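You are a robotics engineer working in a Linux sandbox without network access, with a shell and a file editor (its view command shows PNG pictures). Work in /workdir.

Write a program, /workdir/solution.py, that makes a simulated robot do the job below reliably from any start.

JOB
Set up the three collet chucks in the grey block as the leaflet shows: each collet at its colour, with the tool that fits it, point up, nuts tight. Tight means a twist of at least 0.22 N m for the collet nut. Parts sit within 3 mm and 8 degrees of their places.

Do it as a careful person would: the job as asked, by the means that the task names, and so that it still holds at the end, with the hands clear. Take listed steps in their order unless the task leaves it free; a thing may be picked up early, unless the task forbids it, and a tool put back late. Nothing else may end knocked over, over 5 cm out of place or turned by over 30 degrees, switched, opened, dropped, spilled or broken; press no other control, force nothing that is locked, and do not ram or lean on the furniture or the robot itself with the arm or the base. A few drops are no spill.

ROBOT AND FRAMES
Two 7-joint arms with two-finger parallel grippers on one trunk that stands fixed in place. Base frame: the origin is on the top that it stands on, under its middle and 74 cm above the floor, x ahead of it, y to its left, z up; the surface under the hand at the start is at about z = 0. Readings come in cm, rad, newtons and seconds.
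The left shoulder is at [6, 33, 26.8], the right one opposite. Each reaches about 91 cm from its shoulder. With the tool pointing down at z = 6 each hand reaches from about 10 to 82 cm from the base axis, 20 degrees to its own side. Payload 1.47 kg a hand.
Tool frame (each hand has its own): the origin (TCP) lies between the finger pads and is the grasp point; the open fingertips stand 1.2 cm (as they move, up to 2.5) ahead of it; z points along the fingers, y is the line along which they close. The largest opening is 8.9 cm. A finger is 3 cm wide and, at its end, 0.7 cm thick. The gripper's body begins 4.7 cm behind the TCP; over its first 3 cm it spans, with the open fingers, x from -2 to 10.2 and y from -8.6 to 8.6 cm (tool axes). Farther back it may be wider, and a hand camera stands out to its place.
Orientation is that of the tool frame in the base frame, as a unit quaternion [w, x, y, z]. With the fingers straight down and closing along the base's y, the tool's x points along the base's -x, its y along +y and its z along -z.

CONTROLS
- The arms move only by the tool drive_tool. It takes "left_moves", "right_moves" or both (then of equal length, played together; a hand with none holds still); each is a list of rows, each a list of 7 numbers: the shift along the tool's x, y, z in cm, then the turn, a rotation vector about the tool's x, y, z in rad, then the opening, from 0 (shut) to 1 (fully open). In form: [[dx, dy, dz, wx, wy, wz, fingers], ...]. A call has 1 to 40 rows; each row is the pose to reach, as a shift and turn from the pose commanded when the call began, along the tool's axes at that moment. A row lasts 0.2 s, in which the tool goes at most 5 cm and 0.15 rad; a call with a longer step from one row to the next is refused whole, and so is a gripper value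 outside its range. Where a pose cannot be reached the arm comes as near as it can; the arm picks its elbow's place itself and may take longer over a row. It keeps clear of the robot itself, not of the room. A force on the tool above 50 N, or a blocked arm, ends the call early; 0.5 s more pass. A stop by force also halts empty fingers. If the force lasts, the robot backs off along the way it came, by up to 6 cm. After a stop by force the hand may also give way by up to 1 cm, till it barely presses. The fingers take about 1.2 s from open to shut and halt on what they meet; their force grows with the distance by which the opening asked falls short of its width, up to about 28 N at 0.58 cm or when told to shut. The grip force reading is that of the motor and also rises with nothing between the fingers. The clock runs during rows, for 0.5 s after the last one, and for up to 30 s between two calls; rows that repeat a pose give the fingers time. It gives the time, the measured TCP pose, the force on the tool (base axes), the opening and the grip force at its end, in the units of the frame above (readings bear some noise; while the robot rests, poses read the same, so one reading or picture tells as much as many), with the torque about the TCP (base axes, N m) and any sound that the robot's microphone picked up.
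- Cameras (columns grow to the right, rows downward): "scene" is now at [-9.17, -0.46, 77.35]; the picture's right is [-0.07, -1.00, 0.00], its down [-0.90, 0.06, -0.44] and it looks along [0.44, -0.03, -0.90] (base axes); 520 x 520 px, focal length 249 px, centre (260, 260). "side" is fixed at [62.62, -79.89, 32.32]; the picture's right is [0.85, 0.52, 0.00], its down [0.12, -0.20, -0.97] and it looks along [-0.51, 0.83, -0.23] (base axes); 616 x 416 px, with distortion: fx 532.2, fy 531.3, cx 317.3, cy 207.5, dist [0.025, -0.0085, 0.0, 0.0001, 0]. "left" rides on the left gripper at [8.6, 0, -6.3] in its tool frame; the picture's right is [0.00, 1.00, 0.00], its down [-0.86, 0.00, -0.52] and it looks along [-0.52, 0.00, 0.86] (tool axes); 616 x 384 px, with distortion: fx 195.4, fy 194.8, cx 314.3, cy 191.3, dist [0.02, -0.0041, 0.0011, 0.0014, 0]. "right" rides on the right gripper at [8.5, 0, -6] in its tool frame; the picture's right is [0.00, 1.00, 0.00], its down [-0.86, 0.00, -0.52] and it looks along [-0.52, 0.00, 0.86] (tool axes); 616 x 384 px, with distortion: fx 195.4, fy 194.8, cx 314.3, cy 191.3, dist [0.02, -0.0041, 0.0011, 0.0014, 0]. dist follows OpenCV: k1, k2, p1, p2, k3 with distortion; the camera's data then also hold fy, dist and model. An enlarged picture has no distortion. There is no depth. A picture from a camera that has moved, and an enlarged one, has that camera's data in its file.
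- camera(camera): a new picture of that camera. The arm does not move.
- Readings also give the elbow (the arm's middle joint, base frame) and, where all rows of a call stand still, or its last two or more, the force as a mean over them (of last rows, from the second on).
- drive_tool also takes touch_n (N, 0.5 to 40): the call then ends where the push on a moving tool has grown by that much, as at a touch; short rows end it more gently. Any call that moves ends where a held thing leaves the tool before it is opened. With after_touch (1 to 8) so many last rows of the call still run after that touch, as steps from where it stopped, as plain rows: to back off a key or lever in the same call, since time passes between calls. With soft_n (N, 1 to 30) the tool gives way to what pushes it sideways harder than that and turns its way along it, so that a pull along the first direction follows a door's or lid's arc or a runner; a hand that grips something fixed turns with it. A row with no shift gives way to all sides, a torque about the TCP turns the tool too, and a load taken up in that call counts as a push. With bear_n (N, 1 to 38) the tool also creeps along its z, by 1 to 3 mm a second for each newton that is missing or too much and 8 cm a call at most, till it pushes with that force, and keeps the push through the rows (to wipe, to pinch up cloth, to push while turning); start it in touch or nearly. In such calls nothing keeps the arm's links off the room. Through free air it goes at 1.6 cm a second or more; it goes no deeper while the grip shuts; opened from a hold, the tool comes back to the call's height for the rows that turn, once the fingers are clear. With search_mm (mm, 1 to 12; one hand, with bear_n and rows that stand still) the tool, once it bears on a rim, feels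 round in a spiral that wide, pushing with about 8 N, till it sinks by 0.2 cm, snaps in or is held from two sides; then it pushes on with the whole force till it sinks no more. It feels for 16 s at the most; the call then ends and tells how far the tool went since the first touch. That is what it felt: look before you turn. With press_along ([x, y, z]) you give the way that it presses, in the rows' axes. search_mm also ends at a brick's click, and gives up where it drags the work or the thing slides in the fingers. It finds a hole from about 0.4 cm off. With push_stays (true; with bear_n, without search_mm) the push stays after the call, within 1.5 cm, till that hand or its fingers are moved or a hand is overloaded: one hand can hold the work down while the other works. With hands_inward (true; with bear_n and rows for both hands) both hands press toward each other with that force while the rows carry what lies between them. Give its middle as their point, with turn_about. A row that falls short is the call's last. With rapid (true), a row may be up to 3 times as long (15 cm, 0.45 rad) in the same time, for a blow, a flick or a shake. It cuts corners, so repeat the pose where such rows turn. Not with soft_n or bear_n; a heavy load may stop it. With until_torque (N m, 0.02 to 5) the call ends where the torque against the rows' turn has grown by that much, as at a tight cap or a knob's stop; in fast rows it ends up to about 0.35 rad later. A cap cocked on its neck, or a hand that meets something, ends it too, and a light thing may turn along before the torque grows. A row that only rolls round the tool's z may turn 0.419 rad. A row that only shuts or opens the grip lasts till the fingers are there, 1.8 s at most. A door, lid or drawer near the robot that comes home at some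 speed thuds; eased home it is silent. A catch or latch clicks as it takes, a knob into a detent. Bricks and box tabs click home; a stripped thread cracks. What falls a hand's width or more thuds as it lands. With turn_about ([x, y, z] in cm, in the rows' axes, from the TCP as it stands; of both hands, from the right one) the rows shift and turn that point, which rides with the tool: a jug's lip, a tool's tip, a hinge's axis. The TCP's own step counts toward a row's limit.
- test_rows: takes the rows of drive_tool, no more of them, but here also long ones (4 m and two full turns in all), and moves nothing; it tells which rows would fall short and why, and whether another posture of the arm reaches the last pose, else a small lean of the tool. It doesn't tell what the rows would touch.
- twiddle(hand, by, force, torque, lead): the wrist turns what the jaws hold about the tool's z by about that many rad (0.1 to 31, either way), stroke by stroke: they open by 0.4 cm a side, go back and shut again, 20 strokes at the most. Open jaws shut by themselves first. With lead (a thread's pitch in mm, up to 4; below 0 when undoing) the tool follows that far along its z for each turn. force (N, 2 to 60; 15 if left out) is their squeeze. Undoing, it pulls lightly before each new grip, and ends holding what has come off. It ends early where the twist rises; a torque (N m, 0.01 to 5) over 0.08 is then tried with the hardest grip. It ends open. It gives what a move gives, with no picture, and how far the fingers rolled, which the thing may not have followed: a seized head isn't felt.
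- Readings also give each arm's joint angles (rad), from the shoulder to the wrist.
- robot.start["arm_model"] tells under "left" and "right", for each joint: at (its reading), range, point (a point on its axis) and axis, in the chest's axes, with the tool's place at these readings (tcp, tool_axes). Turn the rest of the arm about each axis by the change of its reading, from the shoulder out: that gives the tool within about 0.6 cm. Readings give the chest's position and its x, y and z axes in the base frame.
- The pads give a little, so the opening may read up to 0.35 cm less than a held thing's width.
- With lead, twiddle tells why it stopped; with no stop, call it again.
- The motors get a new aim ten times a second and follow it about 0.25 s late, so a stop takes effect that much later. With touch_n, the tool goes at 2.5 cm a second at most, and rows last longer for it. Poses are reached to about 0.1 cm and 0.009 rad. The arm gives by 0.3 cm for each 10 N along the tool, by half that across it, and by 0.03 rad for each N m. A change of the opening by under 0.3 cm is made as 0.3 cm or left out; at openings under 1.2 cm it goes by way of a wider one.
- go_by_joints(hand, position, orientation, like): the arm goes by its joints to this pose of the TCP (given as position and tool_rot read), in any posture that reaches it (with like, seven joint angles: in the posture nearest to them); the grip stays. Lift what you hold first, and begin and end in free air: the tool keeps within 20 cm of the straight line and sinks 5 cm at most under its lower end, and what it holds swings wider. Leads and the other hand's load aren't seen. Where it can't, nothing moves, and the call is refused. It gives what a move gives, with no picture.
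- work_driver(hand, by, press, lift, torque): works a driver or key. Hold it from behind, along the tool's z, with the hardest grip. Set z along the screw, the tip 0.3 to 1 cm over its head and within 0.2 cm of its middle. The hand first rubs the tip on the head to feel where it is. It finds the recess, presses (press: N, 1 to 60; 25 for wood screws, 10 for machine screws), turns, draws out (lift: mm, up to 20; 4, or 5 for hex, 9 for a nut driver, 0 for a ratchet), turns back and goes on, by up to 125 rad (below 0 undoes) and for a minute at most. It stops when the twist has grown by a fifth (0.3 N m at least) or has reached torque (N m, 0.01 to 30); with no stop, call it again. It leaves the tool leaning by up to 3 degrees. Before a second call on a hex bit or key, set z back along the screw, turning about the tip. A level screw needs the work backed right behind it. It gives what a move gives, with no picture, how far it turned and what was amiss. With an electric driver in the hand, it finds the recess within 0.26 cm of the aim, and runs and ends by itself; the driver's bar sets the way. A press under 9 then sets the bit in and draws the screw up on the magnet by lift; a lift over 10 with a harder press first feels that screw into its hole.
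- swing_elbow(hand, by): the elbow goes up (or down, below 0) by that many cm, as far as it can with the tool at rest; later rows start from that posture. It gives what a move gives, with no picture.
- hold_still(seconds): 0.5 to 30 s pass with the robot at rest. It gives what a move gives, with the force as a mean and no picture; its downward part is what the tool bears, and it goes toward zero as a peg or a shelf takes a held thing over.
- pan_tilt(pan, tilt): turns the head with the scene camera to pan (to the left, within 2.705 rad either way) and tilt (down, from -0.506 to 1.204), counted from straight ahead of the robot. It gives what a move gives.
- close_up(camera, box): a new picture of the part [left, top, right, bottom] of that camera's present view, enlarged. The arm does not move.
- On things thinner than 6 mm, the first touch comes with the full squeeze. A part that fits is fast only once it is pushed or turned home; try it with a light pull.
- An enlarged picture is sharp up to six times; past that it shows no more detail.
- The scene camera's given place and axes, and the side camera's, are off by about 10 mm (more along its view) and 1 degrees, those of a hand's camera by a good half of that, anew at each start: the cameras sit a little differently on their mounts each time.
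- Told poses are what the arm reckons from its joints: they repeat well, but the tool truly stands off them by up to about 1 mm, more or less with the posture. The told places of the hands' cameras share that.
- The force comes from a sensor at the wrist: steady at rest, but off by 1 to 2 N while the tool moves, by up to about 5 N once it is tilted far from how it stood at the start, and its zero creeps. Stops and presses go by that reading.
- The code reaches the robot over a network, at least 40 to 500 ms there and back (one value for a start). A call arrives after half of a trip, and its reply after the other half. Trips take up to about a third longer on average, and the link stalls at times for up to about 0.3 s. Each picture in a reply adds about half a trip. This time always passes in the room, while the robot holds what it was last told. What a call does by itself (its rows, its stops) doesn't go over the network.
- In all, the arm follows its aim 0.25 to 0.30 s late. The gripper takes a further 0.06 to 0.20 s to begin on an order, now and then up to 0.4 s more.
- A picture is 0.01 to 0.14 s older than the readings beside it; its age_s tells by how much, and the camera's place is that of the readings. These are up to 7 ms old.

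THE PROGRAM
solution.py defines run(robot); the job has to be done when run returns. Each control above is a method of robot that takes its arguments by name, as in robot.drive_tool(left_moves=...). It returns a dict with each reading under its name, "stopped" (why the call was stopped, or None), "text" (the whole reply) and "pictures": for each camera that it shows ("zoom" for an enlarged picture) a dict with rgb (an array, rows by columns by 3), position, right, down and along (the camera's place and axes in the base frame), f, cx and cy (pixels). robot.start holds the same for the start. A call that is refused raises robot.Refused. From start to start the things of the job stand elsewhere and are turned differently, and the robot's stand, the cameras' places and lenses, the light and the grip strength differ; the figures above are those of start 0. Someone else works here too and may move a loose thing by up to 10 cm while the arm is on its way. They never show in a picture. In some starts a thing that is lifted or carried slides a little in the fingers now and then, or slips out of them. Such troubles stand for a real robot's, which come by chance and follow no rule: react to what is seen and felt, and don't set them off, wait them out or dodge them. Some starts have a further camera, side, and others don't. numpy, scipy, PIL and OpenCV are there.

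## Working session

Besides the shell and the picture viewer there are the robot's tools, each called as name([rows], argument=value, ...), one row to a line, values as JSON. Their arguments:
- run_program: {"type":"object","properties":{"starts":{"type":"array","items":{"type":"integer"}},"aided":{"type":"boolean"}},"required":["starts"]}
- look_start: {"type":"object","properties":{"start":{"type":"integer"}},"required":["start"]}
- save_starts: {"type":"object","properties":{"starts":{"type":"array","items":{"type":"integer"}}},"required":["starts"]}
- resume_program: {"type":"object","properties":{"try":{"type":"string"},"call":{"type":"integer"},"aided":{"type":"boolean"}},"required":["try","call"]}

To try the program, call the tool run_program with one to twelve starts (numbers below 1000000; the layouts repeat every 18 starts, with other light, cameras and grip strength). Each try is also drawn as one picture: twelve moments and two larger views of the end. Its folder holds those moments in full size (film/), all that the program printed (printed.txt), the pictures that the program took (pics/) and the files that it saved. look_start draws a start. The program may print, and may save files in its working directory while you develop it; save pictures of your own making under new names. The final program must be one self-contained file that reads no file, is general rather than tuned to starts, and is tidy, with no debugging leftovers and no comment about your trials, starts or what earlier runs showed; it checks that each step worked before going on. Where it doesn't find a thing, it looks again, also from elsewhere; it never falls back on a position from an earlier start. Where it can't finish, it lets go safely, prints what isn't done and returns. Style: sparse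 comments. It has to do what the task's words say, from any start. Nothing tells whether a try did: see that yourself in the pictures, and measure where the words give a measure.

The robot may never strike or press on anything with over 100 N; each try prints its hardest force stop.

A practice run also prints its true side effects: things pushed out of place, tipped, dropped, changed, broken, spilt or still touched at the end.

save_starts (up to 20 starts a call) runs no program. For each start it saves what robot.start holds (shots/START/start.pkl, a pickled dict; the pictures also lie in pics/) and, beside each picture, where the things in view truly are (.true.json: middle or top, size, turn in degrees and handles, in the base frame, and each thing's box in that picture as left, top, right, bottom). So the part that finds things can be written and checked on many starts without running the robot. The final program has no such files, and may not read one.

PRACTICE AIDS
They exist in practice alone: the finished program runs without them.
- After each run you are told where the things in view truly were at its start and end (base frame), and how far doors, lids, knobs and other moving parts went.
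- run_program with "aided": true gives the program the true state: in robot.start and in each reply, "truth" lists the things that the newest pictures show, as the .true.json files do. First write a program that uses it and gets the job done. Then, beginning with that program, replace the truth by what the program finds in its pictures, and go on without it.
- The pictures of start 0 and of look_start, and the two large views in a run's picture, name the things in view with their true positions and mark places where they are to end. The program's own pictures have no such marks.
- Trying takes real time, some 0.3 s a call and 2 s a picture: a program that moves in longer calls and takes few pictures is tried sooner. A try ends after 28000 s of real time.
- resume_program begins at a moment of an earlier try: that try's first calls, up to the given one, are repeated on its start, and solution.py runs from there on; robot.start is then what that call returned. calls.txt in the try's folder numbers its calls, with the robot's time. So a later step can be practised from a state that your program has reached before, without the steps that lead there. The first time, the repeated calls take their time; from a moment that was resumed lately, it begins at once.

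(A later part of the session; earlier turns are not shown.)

```bash
cd /workdir && cat src/a_geom.py src/b_kin.py src/c_hand.py
```

```text
"""Sets up the three collet chucks in the grey block: chucks, collets, tools, nuts (cm, rad, N)."""
import itertools
from collections import namedtuple

import cv2
import numpy as np
from scipy.ndimage import gaussian_filter1d
from scipy.optimize import least_squares
from scipy.spatial.transform import Rotation


class Trouble(Exception):
    """A step did not work out."""


# ---------------------------------------------------------------- poses and solids

X, Y, Z = np.eye(3)
rad = np.radians
norm = np.linalg.norm


def unit(v):
    return v / np.maximum(norm(v, axis=-1, keepdims=True), 1e-9)


def wrap(angle, period=2 * np.pi):
    return (angle + period / 2) % period - period / 2


def rot(vector):
    return Rotation.from_rotvec(vector).as_matrix()


def rotvec(matrix):
    return Rotation.from_matrix(matrix).as_rotvec()


def pose(at=(0, 0, 0), turn=np.eye(3)):
    T = np.eye(4)
    T[:3, :3], T[:3, 3] = turn, at
    return T


def inverse(T):
    return pose(-T[:3, 3] @ T[:3, :3], T[:3, :3].T)


def apply(T, points):
    return np.asarray(points, float) @ T[:3, :3].T + T[:3, 3]


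def shifted(T, by):
    return pose(T[:3, 3] + by, T[:3, :3])


def turned(T, vector, about):
    R = rot(vector)
    return pose(about + R @ (T[:3, 3] - about), R @ T[:3, :3])


def swing(a, b):
    """The shortest rotation vector that takes direction a to direction b."""
    normal = np.cross(a, b)
    return (unit(normal) if norm(normal) > 1e-6 else unit(np.cross(a, X + 2 * Y))) * np.arctan2(norm(normal), a @ b)


def angle_between(a, b):
    return np.arccos(np.clip(unit(a) @ unit(b), -1, 1))


def bearing(v):
    return np.arctan2(v[1], v[0])


def heading(angle):
    return np.array([np.cos(angle), np.sin(angle), 0])


def facing(yaw, pitch=0):
    """Fingers down, the camera looking towards yaw; a positive pitch raises the camera's side."""
    return rot(Z * yaw) @ np.diag([-1.0, 1, -1]) @ rot(Y * pitch)


def between(A, B, step, turn):
    """Poses along the straight way from A (left out) to B."""
    shift, spin = B[:3, 3] - A[:3, 3], rotvec(A[:3, :3].T @ B[:3, :3])
    n = max(1, int(np.ceil(max(norm(shift) / step, norm(spin) / turn))))
    return [pose(A[:3, 3] + shift * k / n, A[:3, :3] @ rot(spin * k / n)) for k in range(1, n + 1)]


SPHERE = np.array([np.sqrt(1 - z * z) * heading(2.4 * k) + z * Z for k, z in enumerate(np.linspace(-0.99, 0.99, 80))])


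def around(point, radius):
    return point + radius * SPHERE


class Solid:
    """A box (three half sizes) or a cylinder (radius, half length) to keep clear of."""

    def __init__(self, T, half, slack=0.0):
        self.T, self.back, self.half, self.slack = T, inverse(T), np.array(half, float), slack

    @classmethod
    def rod(cls, a, b, radius, slack=0.0):
        a, b = np.array(a, float), np.array(b, float)
        return cls(pose((a + b) / 2, rot(swing(Z, unit(b - a)))), (radius, norm(b - a) / 2), slack)

    @classmethod
    def ball(cls, centre, radius):
        return cls(pose(centre), (0, 0, 0), radius)

    def corners(self):
        core = np.sign(SPHERE) * self.half if len(self.half) == 3 else np.column_stack(
            [unit(SPHERE[:, :2]) * self.half[0], np.clip(1.6 * SPHERE[:, 2], -1, 1) * self.half[1]])
        return apply(self.T, core + self.slack * SPHERE)

    def distance(self, points):
        p = np.abs(apply(self.back, points))
        if len(self.half) == 2:
            p = np.stack([np.hypot(p[..., 0], p[..., 1]), p[..., 2]], -1)
        p -= self.half
        return norm(np.maximum(p, 0), axis=-1) + np.minimum(p.max(-1), 0) - self.slack


def clearance(centres, radii, solids):
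    """The smallest gap between balls (..., n, 3) and the solids, for each leading index."""
    gap = np.full(centres.shape[:-2], 20.0)
    flat = centres.reshape(-1, 3)
    sizes = np.broadcast_to(radii, centres.shape[:-1]).ravel()
    for solid in solids:
        near = np.flatnonzero(norm(flat - solid.T[:3, 3], axis=1) - sizes < norm(solid.half) + solid.slack + 5)
        if len(near):
            gaps = np.full(len(flat), 20.0)
            gaps[near] = solid.distance(flat[near]) - sizes[near]
            gap = np.minimum(gap, gaps.reshape(centres.shape[:-1]).min(-1))
    return gap


# ---------------------------------------------------------------- the robot's shape

OPENING = 8.88
POLE = [Solid.rod((0, 0, 0), (0, 0, 8), 5.2), Solid(pose((-1.6, 0, 9.3)), (9.7, 2.9, 1.8)),
        Solid.rod((0.2, 0, 10), (-19.5, 0, 75), 2.0), Solid.ball((-14, 0, 78), 9)]


def tip_reach(width):
    """How far the fingertips stand ahead of the TCP at this opening."""
    return np.sqrt(5.5 ** 2 - (width / 2 - 0.9) ** 2) - 2.99


def gripper_balls(width):
    """Rows of x, y, z, radius in the tool frame that fill the fingers, the body and the camera."""
    tip, pad = tip_reach(width), width / 2
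    lever = np.arccos((pad - 0.9) / 5.5) - 0.55
    knuckle = np.array([3.5 + 4.4 * np.cos(lever), -9.1 + 4.4 * np.sin(lever)])
    hinge = np.array([pad + 2.6, tip - 6.1])
    side = [(x, pad + 0.35, tip - z, 0.35) for x in (-1.15, -0.4, 0.4, 1.15) for z in (0.35, 1.0)]
    side += [(x, pad + 0.55, tip - z, 0.55) for x in (-0.95, 0, 0.95) for z in (1.9, 2.8, 3.6)]
    side += [(0, pad + 1.2, tip - 4.6, 1.1), (0, *hinge, 1.2), (0, *knuckle, 1.1), (0, *(knuckle + hinge) / 2, 1.1),
             (0, *(knuckle + (3.5, -9.1)) / 2, 1.2), (0, 3, -6.7, 2.1), (0, 2.2, -9.5, 3.0), (0, 0.8, -13, 4.0)]
    middle = [(0, 0, -6.7, 2.1), (-3.8, 0, -10.5, 1.8), (9.0, 0, -7.0, 2.3), (6.3, 0, -9.5, 1.4), (0, 0, -17, 4.4)]
    return np.array(side + [(x, -y, z, r) for x, y, z, r in side] + middle)


class Chain:
    """Kinematics of one arm; every method takes many postures (rows of joint angles) at once."""

    def __init__(self, model, chest):
        self.zero = np.array(model["at"])
        self.low, self.high = np.array(model["range"]).T
        self.points, self.axes = apply(chest, model["point"]), np.array(model["axis"]) @ chest[:3, :3].T
        self.axes = unit(self.axes)
        self.tool = chest @ pose(model["tcp"], Rotation.from_matrix(np.transpose(model["tool_axes"])).as_matrix())
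        self.cross = np.array([np.cross(np.eye(3), a) for a in self.axes])
        shoulder, upper, elbow, wrist = self.points[[1, 2, 3, 5]]
        bend = wrist + self.axes[4] * ((elbow - wrist) @ self.axes[4])
        neck = self.tool[:3, 3] - 24.7 * self.tool[:3, 2]
        balls = [(1, shoulder, 10.0), (2, upper, 6.0), (2, (shoulder + upper) / 2, 5.5), (3, elbow, 7.0)]
        balls += [(4, bend + (wrist - bend) * k, 5.0) for k in (0.15, 0.35, 0.55, 0.75)]
        balls += [(4, wrist, 5.5), (5, neck, 5.5), (5, (neck + wrist) / 2, 5.5), (5, neck + 4 * self.tool[:3, 2], 4.8)]
        self.link, self.centres, self.radii = (np.array(c) for c in zip(*balls))
        self.base = shoulder * (1, 1, 0)
        self.column = [Solid.rod(self.base, self.base + top * Z, radius)
                       for top, radius in ((1, 6.35), (4, 5.9), (9, 5.3), (31, 4.7))]
        self.column.append(Solid(pose(self.base + (-7.5, 0, 3)), (3.5, 2.5, 3)))

    def links(self, q):
        R, t = np.broadcast_to(np.eye(3), (len(q), 3, 3)), np.zeros((len(q), 3))
        sin, cos = np.sin(q - self.zero)[..., None, None], np.cos(q - self.zero)[..., None, None]
        turns, shifts = [], []
        for j, (K, point) in enumerate(zip(self.cross, self.points)):
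            joint = np.eye(3) + sin[:, j] * K + (1 - cos[:, j]) * (K @ K)
            t = t + R @ point
            R = R @ joint
            t = t - R @ point
            turns.append(R)
            shifts.append(t)
        return np.stack(turns, 1), np.stack(shifts, 1)

    def tools(self, q, links=None):
        R, t = links or self.links(q)
        T = np.tile(np.eye(4), (len(q), 1, 1))
        T[:, :3, :3], T[:, :3, 3] = R[:, 6] @ self.tool[:3, :3], R[:, 6] @ self.tool[:3, 3] + t[:, 6]
        return T

    def balls(self, q):
        R, t = self.links(q)
        return np.einsum("bkij,kj->bki", R[:, self.link], self.centres) + t[:, self.link]

    def solve(self, q, goals, rounds):
        """Least-motion inverse kinematics. Gives the postures and what they miss the goals by."""
        for k in range(rounds + 1):
            R, t = self.links(q)
            T = self.tools(q, (R, t))
            miss = np.hstack([(goals[..., :3, 3] - T[:, :3, 3]) / 20,
                              rotvec(goals[..., :3, :3] @ T[:, :3, :3].transpose(0, 2, 1))])
            if k == rounds:
                return q, 20 * norm(miss, axis=1)
            axes = np.einsum("bkij,kj->bki", R, self.axes)
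            levers = T[:, None, :3, 3] - np.einsum("bkij,kj->bki", R, self.points) - t
            J = np.concatenate([np.cross(axes, levers) / 20, axes], 2)
            step = (J @ np.linalg.solve(J.transpose(0, 2, 1) @ J + 0.002 * np.eye(6), miss[..., None]))[..., 0]
            q = np.clip(q + step / np.maximum(1, np.abs(step).max(1, keepdims=True) / 0.5), self.low, self.high)

    def margin(self, q):
        return np.minimum(q - self.low, self.high - q).min(-1)

    def seeds(self, goal):
        """Starting postures: elbow up and swung to either side, wrist both ways."""
        azimuth = bearing(goal[:3, 3] - 20 * goal[:3, 2] - self.base) * np.sign(self.axes[0, 2])
        same_way = np.sign(self.axes[0, 2] * self.axes[2, 2])
        return np.clip([(azimuth + elbow, -0.2, -elbow * same_way, 2.2, flip, bend, spin)
                        for elbow in (0, -0.8, 0.8) for flip, bend in ((0, 1.2), (2.2, -0.8), (-2.2, -0.8))
                        for spin in (-2, 0, 2)], self.low, self.high)


# ---------------------------------------------------------------- moving a hand

class Route:
    """Tool poses to follow, the cost of choosing them, and whatever the caller wants back."""

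    def __init__(self, cost, *poses, tag=None):
        self.cost, self.poses, self.tag = cost, poses, tag

    def steps(self, n=4):
        out = [self.poses[0]]
        for A, B in zip(self.poses, self.poses[1:]):
            shift, spin = B[:3, 3] - A[:3, 3], rotvec(A[:3, :3].T @ B[:3, :3])
            out += [pose(A[:3, 3] + shift * k / n, A[:3, :3] @ rot(spin * k / n)) for k in range(1, n + 1)]
        return np.array(out)


def place_balls(T, balls):
    return np.einsum("...ij,kj->...ki", T[..., :3, :3], balls[:, :3]) + T[..., None, :3, 3]


class Hand:
    def __init__(self, robot, name, shared):
        start = robot.start
        self.robot, self.name, self.shared = robot, name, shared
        self.chain = Chain(start["arm_model"][name], pose(start["chest position"], np.transpose(start["chest axes"])))
        self.other, self.load = None, np.zeros((0, 4))
        self.aim = self.T
        self.opening = 0.0 if start[name + "_grip_force"] > 10 else min(1.0, self.width / OPENING)
        self.camera = Camera(self)

    @property
    def T(self):
        w, x, y, z = self.shared[self.name + "_tool_rot"]
        return pose(self.shared[self.name + "_position"], Rotation.from_quat([x, y, z, w]).as_matrix())

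    q = property(lambda self: np.array(self.shared[self.name + "_joint angles"], float))
    width = property(lambda self: self.shared[self.name + "_width"])
    force = property(lambda self: np.array(self.shared[self.name + "_ft_force"], float))
    torque = property(lambda self: np.array(self.shared[self.name + "_torque"], float))

    def call(self, control, /, **arguments):
        reply = getattr(self.robot, control)(**arguments)
        self.shared.update(reply)
        return reply

    def rows(self, poses):
        back = inverse(self.aim)
        return [[*map(float, D[:3, 3]), *map(float, rotvec(D[:3, :3])), float(self.opening)]
                for D in (back @ T for T in poses)]

    def drive(self, poses, **options):
        """Plays the poses as rows. Gives the reply of the last call."""
        while True:
            count = next((k for k, T in enumerate(poses[:40])
                          if k and norm(rotvec(self.aim[:3, :3].T @ T[:3, :3])) > 2.4), 40)
            part, poses = poses[:count], poses[count:]
            reply = self.call("drive_tool", **{self.name + "_moves": self.rows(part)}, **options)
            off = inverse(part[-1]) @ self.T
            self.arrived = not reply["stopped"] and norm(off[:3, 3]) < 0.6 and norm(rotvec(off[:3, :3])) < 0.05
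            exact = self.arrived and norm(off[:3, 3]) < 0.15 and not {"bear_n", "soft_n"} & set(options)
            self.aim = part[-1] @ pose(0.2 * off[:3, 3], rot(0.2 * rotvec(off[:3, :3]))) if exact else self.T
            if not poses or not self.arrived:
                return reply

    def move(self, *goals, step=3.0, turn=0.12, **options):
        """Goes straight from goal to goal and comes to rest."""
        poses = []
        for A, B in zip((self.aim,) + goals, goals):
            poses += between(A, B, step, turn)
        return self.drive(poses + [goals[-1]] * 2, **options)

    def set_gap(self, width, **options):
        self.opening = float(np.clip(width / OPENING, 0, 1))
        return self.drive([self.aim] * 3, **options)

    def rest(self, seconds=0.5):
        return self.call("hold_still", seconds=seconds)

    def test(self, poses):
        return self.robot.test_rows(**{self.name + "_moves": self.rows(poses)})["text"]

    def in_reach(self, poses):
        keep = np.unique(np.linspace(0, len(poses) - 1, min(len(poses), 20)).round().astype(int))
        return "every row is in reach" in self.test([poses[k] for k in keep])

    def arm(self, links=8):
        centres = self.chain.balls(self.q[None])[0]
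        return self.chain.column + [Solid.ball(c, r + 1) for c, r in zip(centres[:links], self.chain.radii)]

    def body(self):
        """This arm and hand as solids for the other one to keep clear of."""
        balls = gripper_balls(self.width)
        balls = np.vstack([balls[balls[:, 3] > 1.1], [0, 0, 0, max(3.0, self.width / 2 + 1.5)], self.load])
        return self.arm(None) + [Solid.ball(apply(self.T, ball[:3]), ball[3] + 1) for ball in balls]

    def hand_gap(self, T, solids, width, loaded=True):
        """Room to spare round the hand at poses T; the bulky parts ask for more than the fingertips."""
        balls = gripper_balls(width)
        balls[:, 3] += np.where(balls[:, 3] < 0.6, 0, np.where(balls[:, 3] < 1.5, 0.2, 0.5))
        balls = np.vstack([balls, self.load]) if loaded else balls
        centres = place_balls(T, balls)
        return np.minimum(clearance(centres, balls[:, 3], solids), (centres[..., 2] - balls[:, 3]).min(-1))

    def self_gap(self, T, width):
        balls = gripper_balls(width)
        return clearance(place_balls(T, balls), balls[:, 3], self.chain.column + POLE + self.other.body())

    def arm_gap(self, q, solids):
        """Room to spare round the arm's links."""
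        chain = self.chain
        centres, radii = chain.balls(q), chain.radii
        room = clearance(centres[:, 1:], radii[1:], solids + POLE + self.other.body())
        room = np.minimum(room, (centres[..., 2] - radii).min(1))
        own = clearance(centres[:, 5:], radii[5:], chain.column)
        balls = gripper_balls(OPENING)[-5:]
        hand = np.concatenate([place_balls(chain.tools(q), balls), centres[:, 7:]], 1)
        gaps = norm(hand[:, :, None] - centres[:, None, :3], axis=-1) - radii[:3]
        fold = (gaps - np.concatenate([balls[:, 3], radii[7:]])[:, None]).min((1, 2))
        return np.minimum(np.minimum(room, own), fold + 2) - 1.5

    def follow(self, q, paths):
        """The postures that the arm takes along paths (n, steps, 4, 4), and which paths it keeps to."""
        postures, kept = [], np.ones(len(q), bool)
        for k in range(paths.shape[1]):
            after, miss = self.chain.solve(q, paths[:, k], 3)
            kept &= (miss < 0.4) & (np.abs(after - q).max(1) < 0.7) & (self.chain.margin(after) > min(0.06, self.chain.margin(self.q) - 0.02))
            q = after
            postures.append(q)
        return np.stack(postures, 1), kept

    def posture_cost(self, Q, solids):
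        """Cost of postures (n, steps, 7) near the work; infinite where the arm has no room."""
        gap = self.arm_gap(Q.reshape(-1, 7), solids).reshape(Q.shape[:2]).min(1)
        elbow = self.chain.balls(Q[:, -1])[:, 3, 2]
        return (np.where(gap > 0, 0.2 * np.maximum(0, 4 - gap), np.inf) + 0.02 * np.maximum(0, 50 - elbow)
                + 4 * np.maximum(0, 0.5 - self.chain.margin(Q).min(1))
                + 2 * np.maximum(0, 0.5 - np.abs(Q[..., 5]).min(1)) + 4 * (Q[:, -1, 5] < 0))

    def arc(self, B, height, long_way):
        """Up, round the arm's base at that height, and down to B."""
        A, base = self.aim, self.chain.base
        a, b = A[:3, 3] - base, B[:3, 3] - base
        spin = wrap(bearing(B[:3, 1]) - bearing(A[:3, 1]))
        spin -= long_way * 2 * np.pi * np.sign(spin)
        lean = rotvec(A[:3, :3].T @ rot(-spin * Z) @ B[:3, :3])
        s = np.linspace(0, 1, 25)[1:, None]
        azimuth = bearing(a) + s * (bearing(b) - bearing(a))
        radius = np.hypot(*a[:2]) * (1 - s) + np.hypot(*b[:2]) * s
        radius += np.maximum(0, 27 - radius) * np.sin(np.pi * s) * min(1, norm(a - b) / 25)
        za, zb = max(a[2], height), max(b[2], height)
        middle = np.tile(np.eye(4), (len(s), 1, 1))
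        middle[:, :3, :3] = rot(s * spin * Z) @ A[:3, :3] @ rot(s * lean)
        middle[:, :3, 3] = base + np.hstack([radius * np.cos(azimuth), radius * np.sin(azimuth), za + s * (zb - za)])
        return np.array([shifted(A, Z * (za - a[2]) * k / 4) for k in range(1, 5)] + list(middle)
                        + [shifted(B, Z * (zb - b[2]) * k / 4) for k in range(3, -1, -1)])

    def straight_plans(self, routes, solids, near):
        """Ways to the routes that keep the arm's present posture."""
        here = self.hand_gap(self.aim, solids, self.width)
        tried = []
        for route, long_way in itertools.product(routes, (0, 1)):
            end = self.hand_gap(route.poses[0], solids, self.width)
            low = min(self.aim[2, 3], route.poses[0][2, 3])
            for height in low + np.array([0, 3, 6, 10, 15, 22, 30]):
                path = self.arc(route.poses[0], height, long_way)
                gap = self.hand_gap(path, solids, self.width)
                if gap.min() > min(1.5, here, end) - 0.1 and gap[8:24].min() > min(1.5, 0.3 * norm(path[-1] - self.aim)):
                    tried.append((route, path, 0.01 * (height - low)))
                    break
        if not tried:
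            return []
        paths = np.array([np.concatenate([path, route.steps()]) for route, path, _ in tried])
        Q, kept = self.follow(np.tile(self.q, (len(tried), 1)), paths)
        plans = []
        for k in np.flatnonzero(kept):
            route, path, cost = tried[k]
            transit = Q[k, :len(path)]
            if self.arm_gap(transit, solids).min() > min(0, self.arm_gap(self.q[None], solids)[0] - 0.3):
                cost += route.cost + self.posture_cost(Q[k, None, len(path):], near)[0]
                plans.append((cost + 0.1 * np.abs(np.diff(transit, axis=0)).sum(), route, path))
        return plans

    def joint_plans(self, routes, near):
        """Postures from which the routes can be followed."""
        seeds = [np.vstack([self.q, self.chain.seeds(route.poses[-1])]) for route in routes]
        which = np.repeat(np.arange(len(routes)), len(seeds[0]))
        paths = np.array([route.steps()[::-1] for route in routes])[which]
        q, miss = self.chain.solve(np.vstack(seeds), paths[:, 0], 30)
        good = np.flatnonzero((miss < 0.1) & (self.chain.margin(q) > 0.06))
        if not len(good):
            return []
        Q, kept = self.follow(q[good], paths[good])
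        cost = self.posture_cost(Q[:, ::-1], near) + 0.1 * np.abs(Q[:, -1] - self.q).sum(1) + np.where(kept, 0, np.inf)
        plans = []
        for k, route in enumerate(routes):
            mine = np.flatnonzero(which[good] == k)
            plans += [(route.cost + cost[j], route, Q[j, -1]) for j in mine[np.argsort(cost[mine])][:2]]
        return plans

    def joint_way(self, goal, solids):
        """Postures that lead from here to the goal posture through free air."""
        def gap(q):
            T = self.chain.tools(q)
            return np.minimum(np.minimum(self.hand_gap(T, solids, self.width) - 1.5, self.self_gap(T, self.width) - 2.2),
                              self.arm_gap(q, solids))

        def free(a, b):
            way = np.linspace(a, b, 3 + int(np.abs(b - a).max() / 0.07))
            moved = [np.abs(way - end).max(1) for end in (start, goal)]
            leeway = [min(0, g) - 0.3 + 4 * m for g, m in zip(ends, moved)]
            return (gap(way) > np.minimum(0.5, np.minimum(*leeway))).all()

        start = self.q
        ends = gap(np.array([start, goal]))
        if free(start, goal):
            return [goal]
        rng = np.random.default_rng(0)
        both = np.array([start, goal])
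        for rise in (6, 14, 24):
            raised = np.array([shifted(T, Z * rise) for T in self.chain.tools(both)])
            a, b = self.chain.solve(both, raised, 15)[0]
            if free(a, b) and free(start, a) and free(b, goal):
                return [a, b, goal]
        for spread in (0.3, 0.6, 1.0, 1.4):
            vias = start + rng.uniform(0.2, 0.8, (80, 1)) * (goal - start) + rng.normal(0, spread, (80, 7))
            vias = vias[self.chain.margin(vias) > 0.15]
            vias = vias[gap(vias) > 2] if len(vias) else vias
            for via in sorted(vias, key=lambda v: norm(v - start) + norm(v - goal))[:15]:
                if free(start, via) and free(via, goal):
                    return [via, goal]
        return None

    def go_by_joints(self, goal, T, solids):
        way = self.joint_way(goal, solids)
        if way is None:
            return False
        postures = []
        for a, b in zip([self.q] + way, way):
            postures += list(np.linspace(a, b, 2 + int(np.abs(b - a)[:6].max() / 1.1))[1:])
        for q, target in zip(postures, list(self.chain.tools(np.array(postures)))[:-1] + [T]):
            x, y, z, w = Rotation.from_matrix(target[:3, :3]).as_quat()
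            try:
                reply = self.call("go_by_joints", hand=self.name, position=target[:3, 3].tolist(),
                                  orientation=[float(v) for v in (w, x, y, z)], like=q.tolist())
            except self.robot.Refused:
                return False
            if reply["stopped"] or norm(self.T[:3, 3] - target[:3, 3]) > 0.5:
                self.aim = self.T
                raise Trouble(f"the {self.name} arm was stopped on its way: {reply['stopped']}")
            self.aim = target
        self.rest()
        return True

    def screen(self, routes, near, width):
        """The routes on which the hand itself has room, cheapest first."""
        if not routes:
            return []
        steps = np.array([route.steps(2) for route in routes])
        room = self.hand_gap(steps, near, width, loaded=False).min(1)
        own = self.self_gap(steps, width).min(1)
        out = [Route(route.cost + 1.5 * max(0, 0.8 - r) + 1.5 * max(0, 3.2 - o), *route.poses, tag=route.tag)
               for route, r, o in zip(routes, room, own) if r > 0.08 and o > 1.6]
        return sorted(out, key=lambda route: route.cost)

    def go(self, routes, solids, near=None, width=None, batches=8):
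        """Moves to the first pose of the best route that can be followed, and gives that route (or None).

        solids are avoided on the way there, near (by default the same) along the route itself."""
        near = solids if near is None else near
        routes = self.screen(routes, near, self.width if width is None else width)
        for first in range(0, min(len(routes), 16 * batches), 16):
            batch = routes[first:first + 16]
            refused = []
            for _ in range(3):
                origin = self.q
                batch = [route for route in batch if route not in refused]
                if not batch:
                    break
                plans = self.straight_plans(batch if len(self.load) else batch[:6], solids, near)
                if not (len(self.load) and any(cost < 10 for cost, _, _ in plans)):
                    plans += [(cost + 0.3, route, q) for cost, route, q in self.joint_plans(batch, near)]
                for cost, route, way in sorted(plans, key=lambda plan: plan[0]):
                    if not np.isfinite(cost) or route in refused:
                        continue
                    if way.ndim > 1:
                        if not self.in_reach(list(way) + list(route.poses)):
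                            continue
                        reply = self.drive(thinned(self.aim, way))
                        if reply["stopped"]:
                            raise Trouble(f"the {self.name} hand was stopped on its way: {reply['stopped']}")
                        if self.arrived:
                            return route
                    elif len(route.poses) > 1 and "no clear posture" in self.test(route.poses[-1:]):
                        refused.append(route)
                    elif self.go_by_joints(way, route.poses[0], solids):
                        if len(route.poses) == 1 or self.in_reach(route.poses[1:]):
                            return route
                        refused.append(route)
                    if np.abs(self.q - origin).max() > 0.02:
                        break
                else:
                    break
        return None


def thinned(start, path, step=3.5, turn=0.13):
    """Rows of an even pace along a finely drawn path, ending at rest."""
    fine = [T for A, B in zip([start] + list(path), path) for T in between(A, B, step / 4, turn / 4)]
    rows, last = [], start
    for T, following in zip(fine, fine[1:]):
        off = inverse(last) @ following
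        ease = min(1.0, 0.4 + 0.3 * len(rows))
        if norm(off[:3, 3]) > ease * step or norm(rotvec(off[:3, :3])) > ease * turn:
            rows.append(T)
            last = T
    return rows + [path[-1]] * 3
```

```bash
cd /workdir && cat src/d_see.py src/e_shapes.py src/f_fit.py
```

```text
# ---------------------------------------------------------------- pictures

TABLE, HOLE, DARK, SLATE, STEEL, BRIGHT, RED, BLUE, YELLOW, GOLD, WOOD, PAPER, UNKNOWN = range(13)
SHADES = np.array([(1, 1, 1), (.1, .1, .1), (.3, .27, .32), (.5, .55, .7), (1.05, 1, 1.05), (1.8, 1.6, 1.7),
                   (1.7, .5, .5), (.5, .7, 1.6), (1.9, 1.4, .3), (1.2, .7, .1), (1.4, 1, .65), (1.6, 1.5, 1.4), (1, 1, 1)])
COLOURED = (RED, BLUE, YELLOW, GOLD, WOOD)


def ramp(x, zero, one):
    return np.clip((x - zero) / (one - zero), 0, 1)


def hues(tones):
    """Lightness, redness and blueness on a log scale."""
    r, g, b = np.moveaxis(np.log(tones + 0.06) - np.log(1.06), -1, 0).astype(np.float32)
    return (r + g + b) / 3, r - g, b - g


def likeness(tones, burnt):
    """For each material, how much each pixel (given relative to the table's colour) looks like it."""
    light, a, b = hues(tones)
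    chroma = np.hypot(a, b)
    grey, black = ramp(chroma, 0.28, 0.18), ramp(light, -0.7, -1.05)
    white = burnt * grey * ramp(light, 0.1, 0.2)
    table = ramp(chroma, 0.075, 0.04) * (1 - black) * ramp(light, 0.55, 0.35) * (1 - white)
    cream = ramp(a - b, 0.03, 0.06) * ramp(chroma, 0.2, 0.14) * ramp(light, -0.6, -0.3)
    bluish = ramp(b, 0.035, 0.07) * grey
    dark = np.maximum(black * grey, bluish * ramp(light, -0.05, -0.3) * ramp(a, -0.04, 0))
    warm = ramp(-b, 0.1, 0.2) * ramp(a, 0.03, 0.1) * ramp(a + b, 0.45, 0.25)
    golden = ramp(-b - a, 0.15, 0.35)
    wood = warm * (1 - golden) * ramp(a, 0.1, 0.17)
    return np.array([
        table, ramp(light, -0.4, -0.8), dark,
        np.maximum(black * grey, bluish * ramp(light, 0.3, 0.1) * ramp(a, 0.06, 0.02)),
        np.maximum(grey * (1 - 0.3 * table - 0.6 * dark), 0.4 * wood), grey * (0.4 + 0.6 * ramp(light, 0, 0.35)),
        ramp(a + b, 0.2, 0.45) * ramp(a, 0.2, 0.35), ramp(b, 0.24, 0.36), warm * golden, warm * golden,
        np.maximum(wood, 0.4 * black), np.clip(cream + white, 0.45, 1) * (1 - table), 1 + 0 * table], np.float32)


def fill(image, uv, value):
    cv2.fillConvexPoly(image, np.round(np.clip(uv, -2e4, 2e4) * 16).astype(np.int32), int(value), shift=4)


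def picture_pose(picture):
    axes = np.transpose([picture["right"], picture["down"], picture["along"]])
    return pose(picture["position"], Rotation.from_matrix(axes).as_matrix())


class Lens:
    """A pinhole camera at pose T (x to the right, y down, z along the view)."""

    def __init__(self, T, f, centre, size):
        self.T, self.f, self.centre, self.size = T, f, np.array(centre, float), np.array(size)

    def pixels(self, seen):
        return self.centre + self.f * seen[..., :2] / np.maximum(seen[..., 2:], 0.5)

    def project(self, points):
        return self.pixels(apply(inverse(self.T), points))

    def at_height(self, uv, z):
        uv = (np.asarray(uv, float) - self.centre) / self.f
        rays = np.concatenate([uv, np.ones_like(uv[..., :1])], -1) @ self.T[:3, :3].T
        return self.T[:3, 3] + rays * (z - self.T[2, 3]) / np.minimum(rays[..., 2:], -0.02)

    def scale(self, point):
        """Pixels for each cm at that point."""
        return self.f / max(0.5, apply(inverse(self.T), point)[2])

    def inside(self, uv, border=0):
        return ((uv >= border) & (uv <= self.size - 1 - border)).all(-1)

    def grid(self):
        return np.stack(np.meshgrid(*map(np.arange, self.size)), -1)


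class View(Lens):
    """An undistorted picture whose colours are taken relative to the table's."""

    def __init__(self, picture, camera, tool, width, robot_solids):
        self.rgb = np.asarray(picture["rgb"], np.float32)
        super().__init__(tool @ camera.mount, picture["f"], (picture["cx"] - 0.5, picture["cy"] - 0.5), self.rgb.shape[1::-1])
        self.camera, self.tool, self.width = camera, tool, width
        balls = gripper_balls(width)[:-4]
        self.blocked = self.covered([Solid(s.T, s.half, s.slack + 0.5) for s in robot_solids]
                                    + [Solid.ball(apply(tool, b[:3]), b[3] + 0.25) for b in balls])
        smooth = cv2.GaussianBlur(self.rgb, (0, 0), 0.9)
        floor = self.at_height(self.grid(), 0)
        self.on_table = (np.abs(floor[..., 0] - 33) < 41) & (np.abs(floor[..., 1]) < 73)
        if camera.tint is None:
            camera.tint = commonest_colour(smooth[(np.abs(floor[..., 0] - 25) < 25) & (np.abs(floor[..., 1]) < 55)])
        light, a, b = hues(smooth / camera.tint)
        bare = self.on_table & (np.hypot(a, b) < 0.03) & (np.abs(light) < 0.6) & (smooth.max(2) < 245)
        tint = np.median(smooth[bare], 0) if bare.mean() > 0.1 else camera.tint
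        self.tones = (self.rgb / tint).astype(np.float32)
        self.likeness = likeness(smooth / tint, ramp(smooth.max(2), 238, 250))

    def covered(self, solids):
        image, back = np.zeros(self.size[::-1], np.uint8), inverse(self.T)
        for solid in solids:
            seen = apply(back, solid.corners())
            seen = seen[seen[:, 2] > np.maximum(0.5, 0.05 * norm(seen, axis=1))]
            if len(seen) > 2:
                fill(image, cv2.convexHull(self.pixels(seen).astype(np.float32))[:, 0], 1)
        return image > 0

    def linkage(self):
        """The pixels that the links behind the fingers may cover."""
        tip, pad = tip_reach(self.width), self.width / 2
        return self.covered([Solid(self.tool @ pose((0, side * (pad + 2.2), tip - 5.9)), (1.9, 1.9, 2.3)) for side in (-1, 1)])

    def error_at(self, point):
        """How well this picture tells the place of a thing there."""
        ray = point - self.T[:3, 3]
        return 0.008 * max(0, norm(ray) - 10) * norm(ray) / max(1, abs(ray[2])) + 0.6 / self.scale(point) + (not self.camera.calibrated)


def commonest_colour(pixels):
    pixels = pixels[pixels.min(1) > 45]
    _, a, b = hues(pixels / 130)
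    counts, *bounds = np.histogram2d(a, b, 80, [(-0.4, 0.4)] * 2)
    i, j = np.unravel_index(cv2.GaussianBlur(counts, (0, 0), 1).argmax(), counts.shape)
    return np.median(pixels[np.hypot(a - bounds[0][i] - 0.005, b - bounds[1][j] - 0.005) < 0.025], 0)


class Camera:
    """A hand's camera; mount is its pose in the tool frame."""

    def __init__(self, hand):
        self.hand, self.full = hand, hand.robot.start["pictures"][hand.name]
        self.mount = inverse(hand.T) @ picture_pose(self.full)
        self.tint, self.calibrated = None, False

    def take(self, points):
        """A picture, enlarged so that it just holds the points."""
        hand, full = self.hand, self.full
        size = np.array(full["rgb"].shape[1::-1])
        uv = np.clip(Lens(hand.T @ self.mount, full["f"], (full["cx"], full["cy"]), size).project(points), 0, size)
        half = size * np.clip(((np.ptp(uv, axis=0) + 14) / size).max() / 2, 1 / 12, 1 / 2)
        centre = np.clip((uv.min(0) + uv.max(0)) / 2, half, size - half)
        box = [int(round(v)) for v in (*(centre - half), *(centre + half))]
        picture = hand.robot.close_up(camera=hand.name, box=box)["pictures"]["zoom"]
        return View(picture, self, hand.T, hand.width, hand.arm() + hand.other.body() + POLE)

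    def calibrate(self, table_point):
        self.take(around(table_point, 22))
        views = []
        for width in (1.5, 5, OPENING):
            self.hand.set_gap(width)
            self.hand.rest()
            views.append(self.take(apply(self.hand.T, 1.2 * fingers_shape(width).corners + SPHERE[::4, None] * 0.6).reshape(-1, 3)))
            views[-1].width = width
        mount, support = mount_from_fingers(views, self.mount)
        if support > 0.7:
            self.mount, self.calibrated = mount, True


# ---------------------------------------------------------------- what the things look like

def circle(z, radius, y=0.0):
    angles = np.linspace(0, 2 * np.pi, 48, endpoint=False)
    return np.stack([radius * np.cos(angles), y + radius * np.sin(angles), z + 0 * angles], 1)


def lathe(material, *profile):
    return material, np.vstack([circle(z, radius) for z, radius in profile]), None


def disc(material, z, radius, side=1, y=0.0):
    return material, circle(z, radius, y), side * Z


def box(material, xs, ys, zs, normal=None):
    return material, np.array(list(itertools.product(xs, ys, zs)), float), normal


class Shape:
    """Convex pieces (material, corners, normal if flat) stacked along z, with the foot at the origin.

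    key is the material to search for. bulk lists (pose, half sizes) of the solids that fill the shape."""

    def __init__(self, name, key, pieces, bulk=None, count=1):
        self.name, self.key, self.pieces, self.count = name, key, pieces, count
        self.corners = np.vstack([piece[1] for piece in pieces])
        low, high = self.corners.min(0), self.corners.max(0)
        self.middle, self.length, self.radius = (low + high) / 2, high[2], high[:2].max()
        self.span = norm(self.corners - self.middle, axis=1).max()
        self.levels = np.array([piece[1][:, 2].mean() for piece in pieces]).round(3)
        self.keyed = np.vstack([corners for material, corners, _ in pieces if material == key])
        self.anchor, self.round = self.keyed.mean(0), bulk is None
        self.bulk = bulk or [(pose((0, 0, (a + b) / 2)), (radius, (b - a) / 2)) for a, b, radius in
                             {(c[:, 2].min(), c[:, 2].max(), norm(c[:, :2], axis=1).max().round(2))
                              for _, c, normal in pieces if normal is None and len(c) > 8}]

    def outlines(self, lens, seen):
        """Material, pixels and corners of each piece's outline, back to front; seen is the pose before the lens."""
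        eye = inverse(seen)[:3, 3]
        for k in np.argsort(-np.abs(self.levels - eye[2]), kind="stable"):
            material, corners, normal = self.pieces[k]
            if normal is None or normal @ unit(eye - corners[0]) > 0.05:
                points = apply(seen, corners)
                if points[:, 2].max() > 1:
                    uv = np.clip(lens.pixels(points), -2e4, 2e4)
                    hull = cv2.convexHull(uv.astype(np.float32), returnPoints=False)[:, 0]
                    yield material, uv[hull], corners[hull]

    def paint(self, image, lens, T, value=None):
        for material, uv, _ in self.outlines(lens, inverse(lens.T) @ T):
            fill(image, uv, material if value is None else value)
        return image

    def above(self, level):
        """The pieces, cut off below that level."""
        return [(material, np.column_stack([corners[:, :2], np.maximum(corners[:, 2], level)]), normal)
                for material, corners, normal in self.pieces if corners[:, 2].max() > level + 0.1]

    def balls(self):
        """Rows of x, y, z, radius that cover a round shape."""
        return np.array([(0, 0, T[2, 3] + z, radius + 0.2) for T, (radius, half) in self.bulk
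                         for z in np.linspace(-half, half, 2 * int(np.ceil(half / radius)) + 1)[1::2]])

    def settled(self, T, floor=0.0):
        return shifted(T, Z * (floor - apply(T, self.corners)[:, 2].min()))


BLOCK_TOP, SOCKETS = 5.36, (7.5, 0, -7.5)
CARRIER_PITCH, RACK_PITCH = 6.8, 4.8


def block_shape():
    pieces = [box(SLATE, (-3.82, 3.82), (-13.9, 13.9), (0, 0.4)), box(SLATE, (-3.82, 3.82), (-11.78, 11.78), (0, BLOCK_TOP))]
    for colour, y in zip((RED, BLUE, YELLOW), SOCKETS):
        label = (y - 2.23, y + 2.23)
        pieces += [box(colour, (-3.61, -2.645), label, [BLOCK_TOP], Z), box(colour, [-3.82], label, (3.65, 4.95), -X)]
        pieces += [box(BRIGHT, (-0.67, 0.67), (y + side * 1.77, y + side * 2.72), [BLOCK_TOP + 0.82], Z) for side in (-1, 1)]
    return Shape("grey block", BLUE, pieces, [(pose((0, 0, 0.3)), (3.82, 13.9, 0.3)), (pose((0, 0, 2.7)), (3.82, 11.8, 2.7)),
                                              (pose((0, 0, 5.6)), (0.7, 10.3, 0.6))])


def chuck_shape():
    wing = np.linspace(-1, 1, 21) * np.arccos(0.805 / 2.3)
    flange = [(DARK, np.array([(side * 2.3 * np.cos(a), 2.3 * np.sin(a), z) for a in wing for z in (4.8, 6.7)]), None)
              for side in (-1, 1)] + [box(DARK, (-0.9, 0.9), (-1.63, 1.63), (4.8, 6.7))]
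    return Shape("chuck", DARK, [lathe(STEEL, (0, 0.89), (4.8, 1.59)), *flange, lathe(STEEL, (6.7, 1.53), (8.3, 1.53)),
                                 lathe(STEEL, (8.3, 1.39), (9.45, 1.36), (9.6, 1.26))], count=3)


def collet_shape(name, colour, bore):
    return Shape(name, colour, [lathe(STEEL, (0, 0.87), (0.7, 1), (2.45, 1)), lathe(colour, (2.45, 1), (3.27, 1)),
                                lathe(STEEL, (3.27, 0.98), (3.4, 0.88)), disc(colour, 3.4, 0.86),
                                disc(STEEL, 3.4, bore + 0.17), disc(HOLE, 3.4, bore + 0.06)])


def tool_shape(name, material, radius, tip):
    return Shape(name, material, [lathe(material, (0, radius), (8.4, radius), (8.8, tip))])


def wooden_shape(name, half, pitch, hole):
    x, y, z = half
    return Shape(name, WOOD, [box(WOOD, (-x, x), (-y, y), (0.25, 2 * z))]
                 + [disc(HOLE, 2 * z, hole, y=k * pitch) for k in (-1, 0, 1) if hole], [(pose((0, 0, z)), half)])


def fingers_shape(width):
    tip, pad = tip_reach(width) - 0.228, 0.497 * width
    layers = (1.383, 0, 0.22, 3.48, -0.105), (1.638, 0.22, 0.687, 3.5, 0), (0.836, 0.687, 1.38, 3.5, 0.89)
    return Shape("fingers", DARK, [box(DARK, (-x, x), (side * (pad + inner), side * (pad + outer)), (tip - back, tip - front))
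                                   for side in (-1, 1) for x, inner, outer, back, front in layers], bulk=[None])


BLOCK, CHUCK = block_shape(), chuck_shape()
CARRIER = wooden_shape("chuck carrier", (2.9, 10, 2.7), CARRIER_PITCH, 1.62)
RACK = wooden_shape("drill block", (2, 7, 1.5), RACK_PITCH, 0)
LEAFLET = Shape("leaflet", PAPER, [(PAPER, np.array([(x, y, z) for x, z in ((-9.65, 0), (4.3, 26.4)) for y in (-21, 21)]), None)],
                [(pose((-0.9, 0, 12.3), rot(Y * 0.486)), (2, 21, 15)), (pose((4, 0, 8)), (6, 21, 8))])
NUT = Shape("nut", DARK, [lathe(DARK, (0, 1.88), (1.8, 1.87), (2.05, 1.74)), disc(HOLE, 2.05, 0.74), disc(HOLE, 0, 1.4, -1)],
            count=3)
COLLETS = [collet_shape("red collet", RED, 0.42), collet_shape("blue collet", BLUE, 0.52),
           collet_shape("yellow collet", YELLOW, 0.62)]
TOOLS = [tool_shape("gold drill", GOLD, 0.4, 0.05), tool_shape("silver reamer", STEEL, 0.5, 0.38),
         tool_shape("black tap", DARK, 0.6, 0.35)]


# ---------------------------------------------------------------- fitting shapes to pictures

def lookup(image, uv):
    uv = np.clip(np.round(uv), 0, np.array(image.shape[1::-1]) - 1).astype(int)
    return image[uv[..., 1], uv[..., 0]]


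def nudge(p):
    return pose(p[:3], rot(p[3:6]))


class Edges:
    """Points on a shape's outlines, and where the picture shows an edge within reach (cm) of each."""

    def __init__(self, view, shape, seen, reach, behind=None, hidden=None):
        self.view = view
        scale = view.f / max(3.0, apply(seen, shape.middle)[2])
        self.points, self.normals, inner, outer = self.sample(view, shape, seen, behind)
        at = view.pixels(apply(seen, self.points))
        keep = view.inside(at, 4) & (inner != outer)
        if hidden is not None:
            keep &= ~lookup(hidden, at)
        self.points, self.normals, at, inner, outer = (a[keep] for a in (self.points, self.normals, at, inner, outer))
        self.expected, self.scale, self.inner, self.outer = len(at), scale, inner, outer
        self.found, self.weights = at, np.zeros(len(at))
        if len(at):
            self.search(at, inner, outer, max(2.0, reach * scale))

    @staticmethod
    def sample(view, shape, seen, behind):
        drawn = list(shape.outlines(view, seen))
        order = np.zeros(view.size[::-1], np.uint8)
        for k, (_, uv, _) in enumerate(drawn):
            fill(order, uv, k + 1)
        materials = np.array([TABLE] + [piece[0] for piece in drawn])
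        parts = []
        for k, (material, uv, corners) in enumerate(drawn):
            sides = np.roll(uv, -1, 0) - uv
            lengths = np.maximum(norm(sides, axis=1), 1e-6)
            ends = np.cumsum(lengths)
            along = np.arange(1.5, ends[-1], max(3, ends[-1] / 300))
            side = np.searchsorted(ends, along)
            share = 1 - (ends[side] - along) / lengths[side]
            points = corners[side] + share[:, None] * (np.roll(corners, -1, 0) - corners)[side]
            normals = unit(sides[side, ::-1] * (1, -1))
            at = view.pixels(apply(seen, points))
            beyond = lookup(order, at + 2 * normals)
            outer = materials[beyond]
            if behind is not None:
                outer = np.where(beyond == 0, lookup(behind, at + 2 * normals), outer)
            keep = (lookup(order, at - 1.5 * normals) == k + 1) & (beyond <= k)
            parts.append((points[keep], normals[keep], np.full(keep.sum(), material), outer[keep]))
        return (np.concatenate(column) for column in zip(*parts))

    def search(self, at, inner, outer, reach):
        offsets = np.arange(-reach - 4, reach + 4.01, 0.5)
        along = self.normals[:, ::-1] * (1, -1)
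        profile = 0
        for aside in (-1.2, 0, 1.2):
            uv = (at[:, None] + offsets[:, None] * self.normals[:, None] + aside * along[:, None]).astype(np.float32)
            profile = profile + cv2.remap(self.view.tones, uv[..., 0], uv[..., 1], cv2.INTER_LINEAR,
                                          borderMode=cv2.BORDER_REPLICATE) / 3
        contrast = SHADES[inner] - SHADES[outer]
        coloured = np.isin(inner, COLOURED) | np.isin(outer, COLOURED)
        contrast = unit(contrast - 0.8 * coloured[:, None] * contrast.mean(1, keepdims=True))
        drop = -2 * gaussian_filter1d(np.einsum("ntc,nc->nt", profile, contrast), 2, axis=1, order=1)
        vague = (inner == STEEL) & (outer != DARK) & ~coloured | (outer == UNKNOWN)
        drop = np.where(vague[:, None], np.abs(drop), drop)
        peaks = (drop >= np.roll(drop, 1, 1)) & (drop > np.roll(drop, -1, 1)) & (np.abs(offsets) <= reach)
        merit = np.where(peaks, np.minimum(drop, 0.12 + 0.3 * drop), 0) * np.exp(-0.7 * (offsets / reach) ** 2)
        best, rows = np.clip(merit.argmax(1), 1, len(offsets) - 2), np.arange(len(at))
        a, b, c = (drop[rows, best + k] for k in (-1, 0, 1))
        off = offsets[best] + 0.25 * np.clip((a - c) / np.minimum(a - 2 * b + c, -1e-6), -2, 2)
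        self.found = at + off[:, None] * self.normals
        self.weights = np.where(merit.max(1) > 0.012, np.clip(b / 0.06, 0, 1), 0)

    def misses(self, seen):
        return ((self.view.pixels(apply(seen, self.points)) - self.found) * self.normals).sum(1)

    def support(self, seen):
        """The share of the outline that lies on edges of the picture."""
        on = np.abs(self.misses(seen)) < 0.8 + 0.03 * self.scale
        return (on * np.minimum(1, 2 * self.weights)).sum() / max(self.expected, 20)


def adjust(all_edges, place, spread, p, tolerances):
    """The parameters p (expected within spread of zero) for which place(p, view) puts the outlines on their edges."""
    def misses(q):
        return np.concatenate([edges.misses(place(q, edges.view)) for edges in all_edges])

    spread = np.asarray(spread, float)
    sure = np.concatenate([edges.weights * min(1, 40 / (edges.expected + 1)) for edges in all_edges])
    for tolerance in tolerances:
        r = misses(p)
        J = np.transpose([(misses(p + 1e-3 * spread * axis) - r) / 1e-3 if s else 0 * r
                          for s, axis in zip(spread, np.eye(len(p)))])
        relative, step = p / np.maximum(spread, 1e-9), 0 * p
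        for _ in range(4):
            weighted = J.T * sure / (1 + ((r + J @ step) / tolerance) ** 2) / 0.5 ** 2
            step = -np.linalg.solve(weighted @ J + np.eye(len(p)), weighted @ r + relative)
        p = p + step * spread
    return p


def fit(views, shape, place, spread, reach, masks=lambda view: ()):
    """Fits the parameters of place(p, view), the shape's pose before each camera. Gives them and the edges."""
    p = np.zeros(len(spread))
    for near in (reach, 0.7 * reach, 0.45 * reach, 0.25 * reach + 0.03, 0.1 * reach + 0.05, 0.08):
        all_edges = [Edges(view, shape, place(p, view), near, *masks(view)) for view in views]
        tolerance = max(0.6, 0.3 * near * all_edges[0].scale)
        p = adjust(all_edges, place, spread, p, (2 * tolerance, tolerance))
    return p, all_edges


def fit_pose(view, shape, starts, frame, spread, reach, masks, enough=2.0):
    """The best fit from any of the starts, and its support.

    spread tells how far the shape may shift along and turn about the frame's axes, and spin about its own."""
    best = 0.0, starts[0]
    for start in starts:
        def moved(p):
            return frame @ nudge(p) @ inverse(frame) @ start @ pose(turn=rot(Z * p[6]))

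        p, (edges,) = fit([view], shape, lambda p, _: inverse(view.T) @ moved(p), spread, reach, lambda _: masks)
        support = edges.support(inverse(view.T) @ moved(p))
        if support > best[0] + 0.02:
            best = support, moved(p)
        if support > enough:
            break
    return best[::-1]


def mount_from_fingers(views, mount):
    """The camera's true pose in the tool frame, from pictures of its own fingers, and how well they bear it out."""
    def outline(view, mount, reach):
        view.T = view.tool @ mount
        return Edges(view, fingers_shape(view.width), inverse(mount), reach, None, view.linkage())

    aside = np.arange(-1.35, 1.4, 0.15)
    shifts, score = np.array(list(itertools.product(aside, aside, np.arange(-3.25, 3.3, 0.25)))), 0
    for view in views:
        edges = outline(view, mount, 0)
        light = cv2.GaussianBlur(np.minimum(view.tones.mean(2), 0.9), (0, 0), 0.05 * edges.scale)
        uv = view.pixels(apply(inverse(mount), edges.points[::4]) - shifts[:, None])
        out = 0.1 * edges.scale * edges.normals[::4]
        score = score + ((lookup(light, uv + out) - lookup(light, uv - out)) * view.inside(uv)).mean(1)
    mount, p = mount @ pose(shifts[score.argmax()]), np.zeros(6)
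    for reach in (0.2, 0.14, 0.1, 0.07, 0.06):
        all_edges = [outline(view, mount @ nudge(p), reach) for view in views]
        tolerance = max(0.5, 0.3 * reach * all_edges[0].scale)
        p = adjust(all_edges, lambda p, _: inverse(mount @ nudge(p)), [1] * 3 + [0.012] * 3, p, (2 * tolerance, tolerance))
    return mount @ nudge(p), np.mean([edges.support(inverse(mount @ nudge(p))) for edges in all_edges])


class Evidence:
    """What each pixel tells for each material, beyond what the known things (the backdrop) account for."""

    def __init__(self, view, backdrop):
        self.view, self.open = view, (backdrop == TABLE).astype(np.float32)
        self.gains = view.likeness - np.take_along_axis(view.likeness, backdrop[None], 0)
        self.gains = np.where(backdrop == TABLE, self.gains, np.maximum(self.gains, 0))
        self.gains[TABLE] = (view.likeness[TABLE] - 1) * self.open
        self.seen = (backdrop != UNKNOWN).astype(np.float32)

    def spots(self, shape, count, least):
        """Pixels that show most of the shape's key material."""
        size = 0.6 if shape is BLOCK else np.clip(np.ptp(shape.keyed, axis=0)[:2].min() / 3, 0.3, 4)
        height = min(shape.anchor[2], 2.5 if shape.round else 20)
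        view, found = self.view, []
        blur = np.clip(size * view.scale(view.at_height(view.size / 2, height)), 1.5, 40)
        small = cv2.resize(np.maximum(self.gains[shape.key], 0), None, fx=1.5 / blur, fy=1.5 / blur, interpolation=cv2.INTER_AREA)
        small = cv2.GaussianBlur(small, (0, 0), 1.5)
        for _ in range(count):
            v, u = np.unravel_index(small.argmax(), small.shape)
            if small[v, u] < least:
                break
            found.append((np.array([u, v]) + 0.5) * blur / 1.5 - 0.5)
            cv2.circle(small, (int(u), int(v)), 5, 0, -1)
        return found

    def match(self, shape, poses, reach):
        """The best of the poses, each shifted level by up to reach: its gain (cm2), its share of a full match, itself."""
        view, middle = self.view, np.mean([apply(T, shape.middle) for T in poses], 0)
        eye, scale = view.T[:3, 3], 28 / shape.span
        spread = max(norm(apply(T, shape.middle) - middle) for T in poses)
        half, slide = int(36 + spread * scale), int(np.ceil(reach * scale))
        aimed = pose(eye, rot(swing(view.T[:3, 2], unit(middle - eye))) @ view.T[:3, :3])
        lens = Lens(aimed, scale * norm(middle - eye), (half, half), (2 * half + 1,) * 2)
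        side = 2 * (half + slide) + 1
        fine = (np.stack(np.meshgrid(*[np.arange(2 * side)] * 2, indexing="xy"), -1) - side + 0.5) / 2 / lens.f
        uv = view.project(apply(aimed, 10 * np.dstack([fine, np.ones(fine.shape[:2])]))).astype(np.float32)

        def warped(image):
            return cv2.resize(cv2.remap(image, uv, None, cv2.INTER_LINEAR), (side, side), interpolation=cv2.INTER_AREA)

        gains = {m: warped(self.gains[m]) for m in {TABLE} | {piece[0] for piece in shape.pieces}}
        worth = {TABLE: 0.5, STEEL: 0.6, HOLE: 0.7, **dict.fromkeys((RED, BLUE, YELLOW), 2.0)}
        best = None
        for T in poses:
            stencil = shape.paint(np.zeros(lens.size, np.uint8), lens, T)
            masks = {m: stencil == m for m in gains}
            masks[TABLE] = masks[TABLE] & (cv2.dilate(stencil, np.ones((9, 9))) > 0)
            score = sum(worth.get(m, 1) * cv2.matchTemplate(gains[m], mask.astype(np.float32), cv2.TM_CCORR)
                        for m, mask in masks.items() if mask.any())
            if best is None or score.max() > best[0]:
                best = score.max(), np.unravel_index(score.argmax(), score.shape), T, masks
        gain, (v, u), T, masks = best
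        window = np.s_[v:v + 2 * half + 1, u:u + 2 * half + 1]
        due = sum(worth.get(m, 1) * (0.4 if m == STEEL else 1) * mask for m, mask in masks.items() if m != TABLE)
        shown = (due * warped(self.open)[window]).sum() / due.sum()
        centre = apply(T, shape.middle)
        moved = lens.at_height(lens.project(centre) + (u - slide, v - slide), centre[2])
        seen, bare = ((due * warped(image)[window]).sum() / due.sum() for image in (self.seen, self.gains[TABLE] + self.open))
        return Match(shape, shifted(T, moved - centre), gain / scale ** 2, gain / due.sum() / max(shown, 0.5),
                     seen, bare, -gains[TABLE][window][masks[TABLE]].mean())


Match = namedtuple("Match", "shape T gain share seen bare clutter")
```

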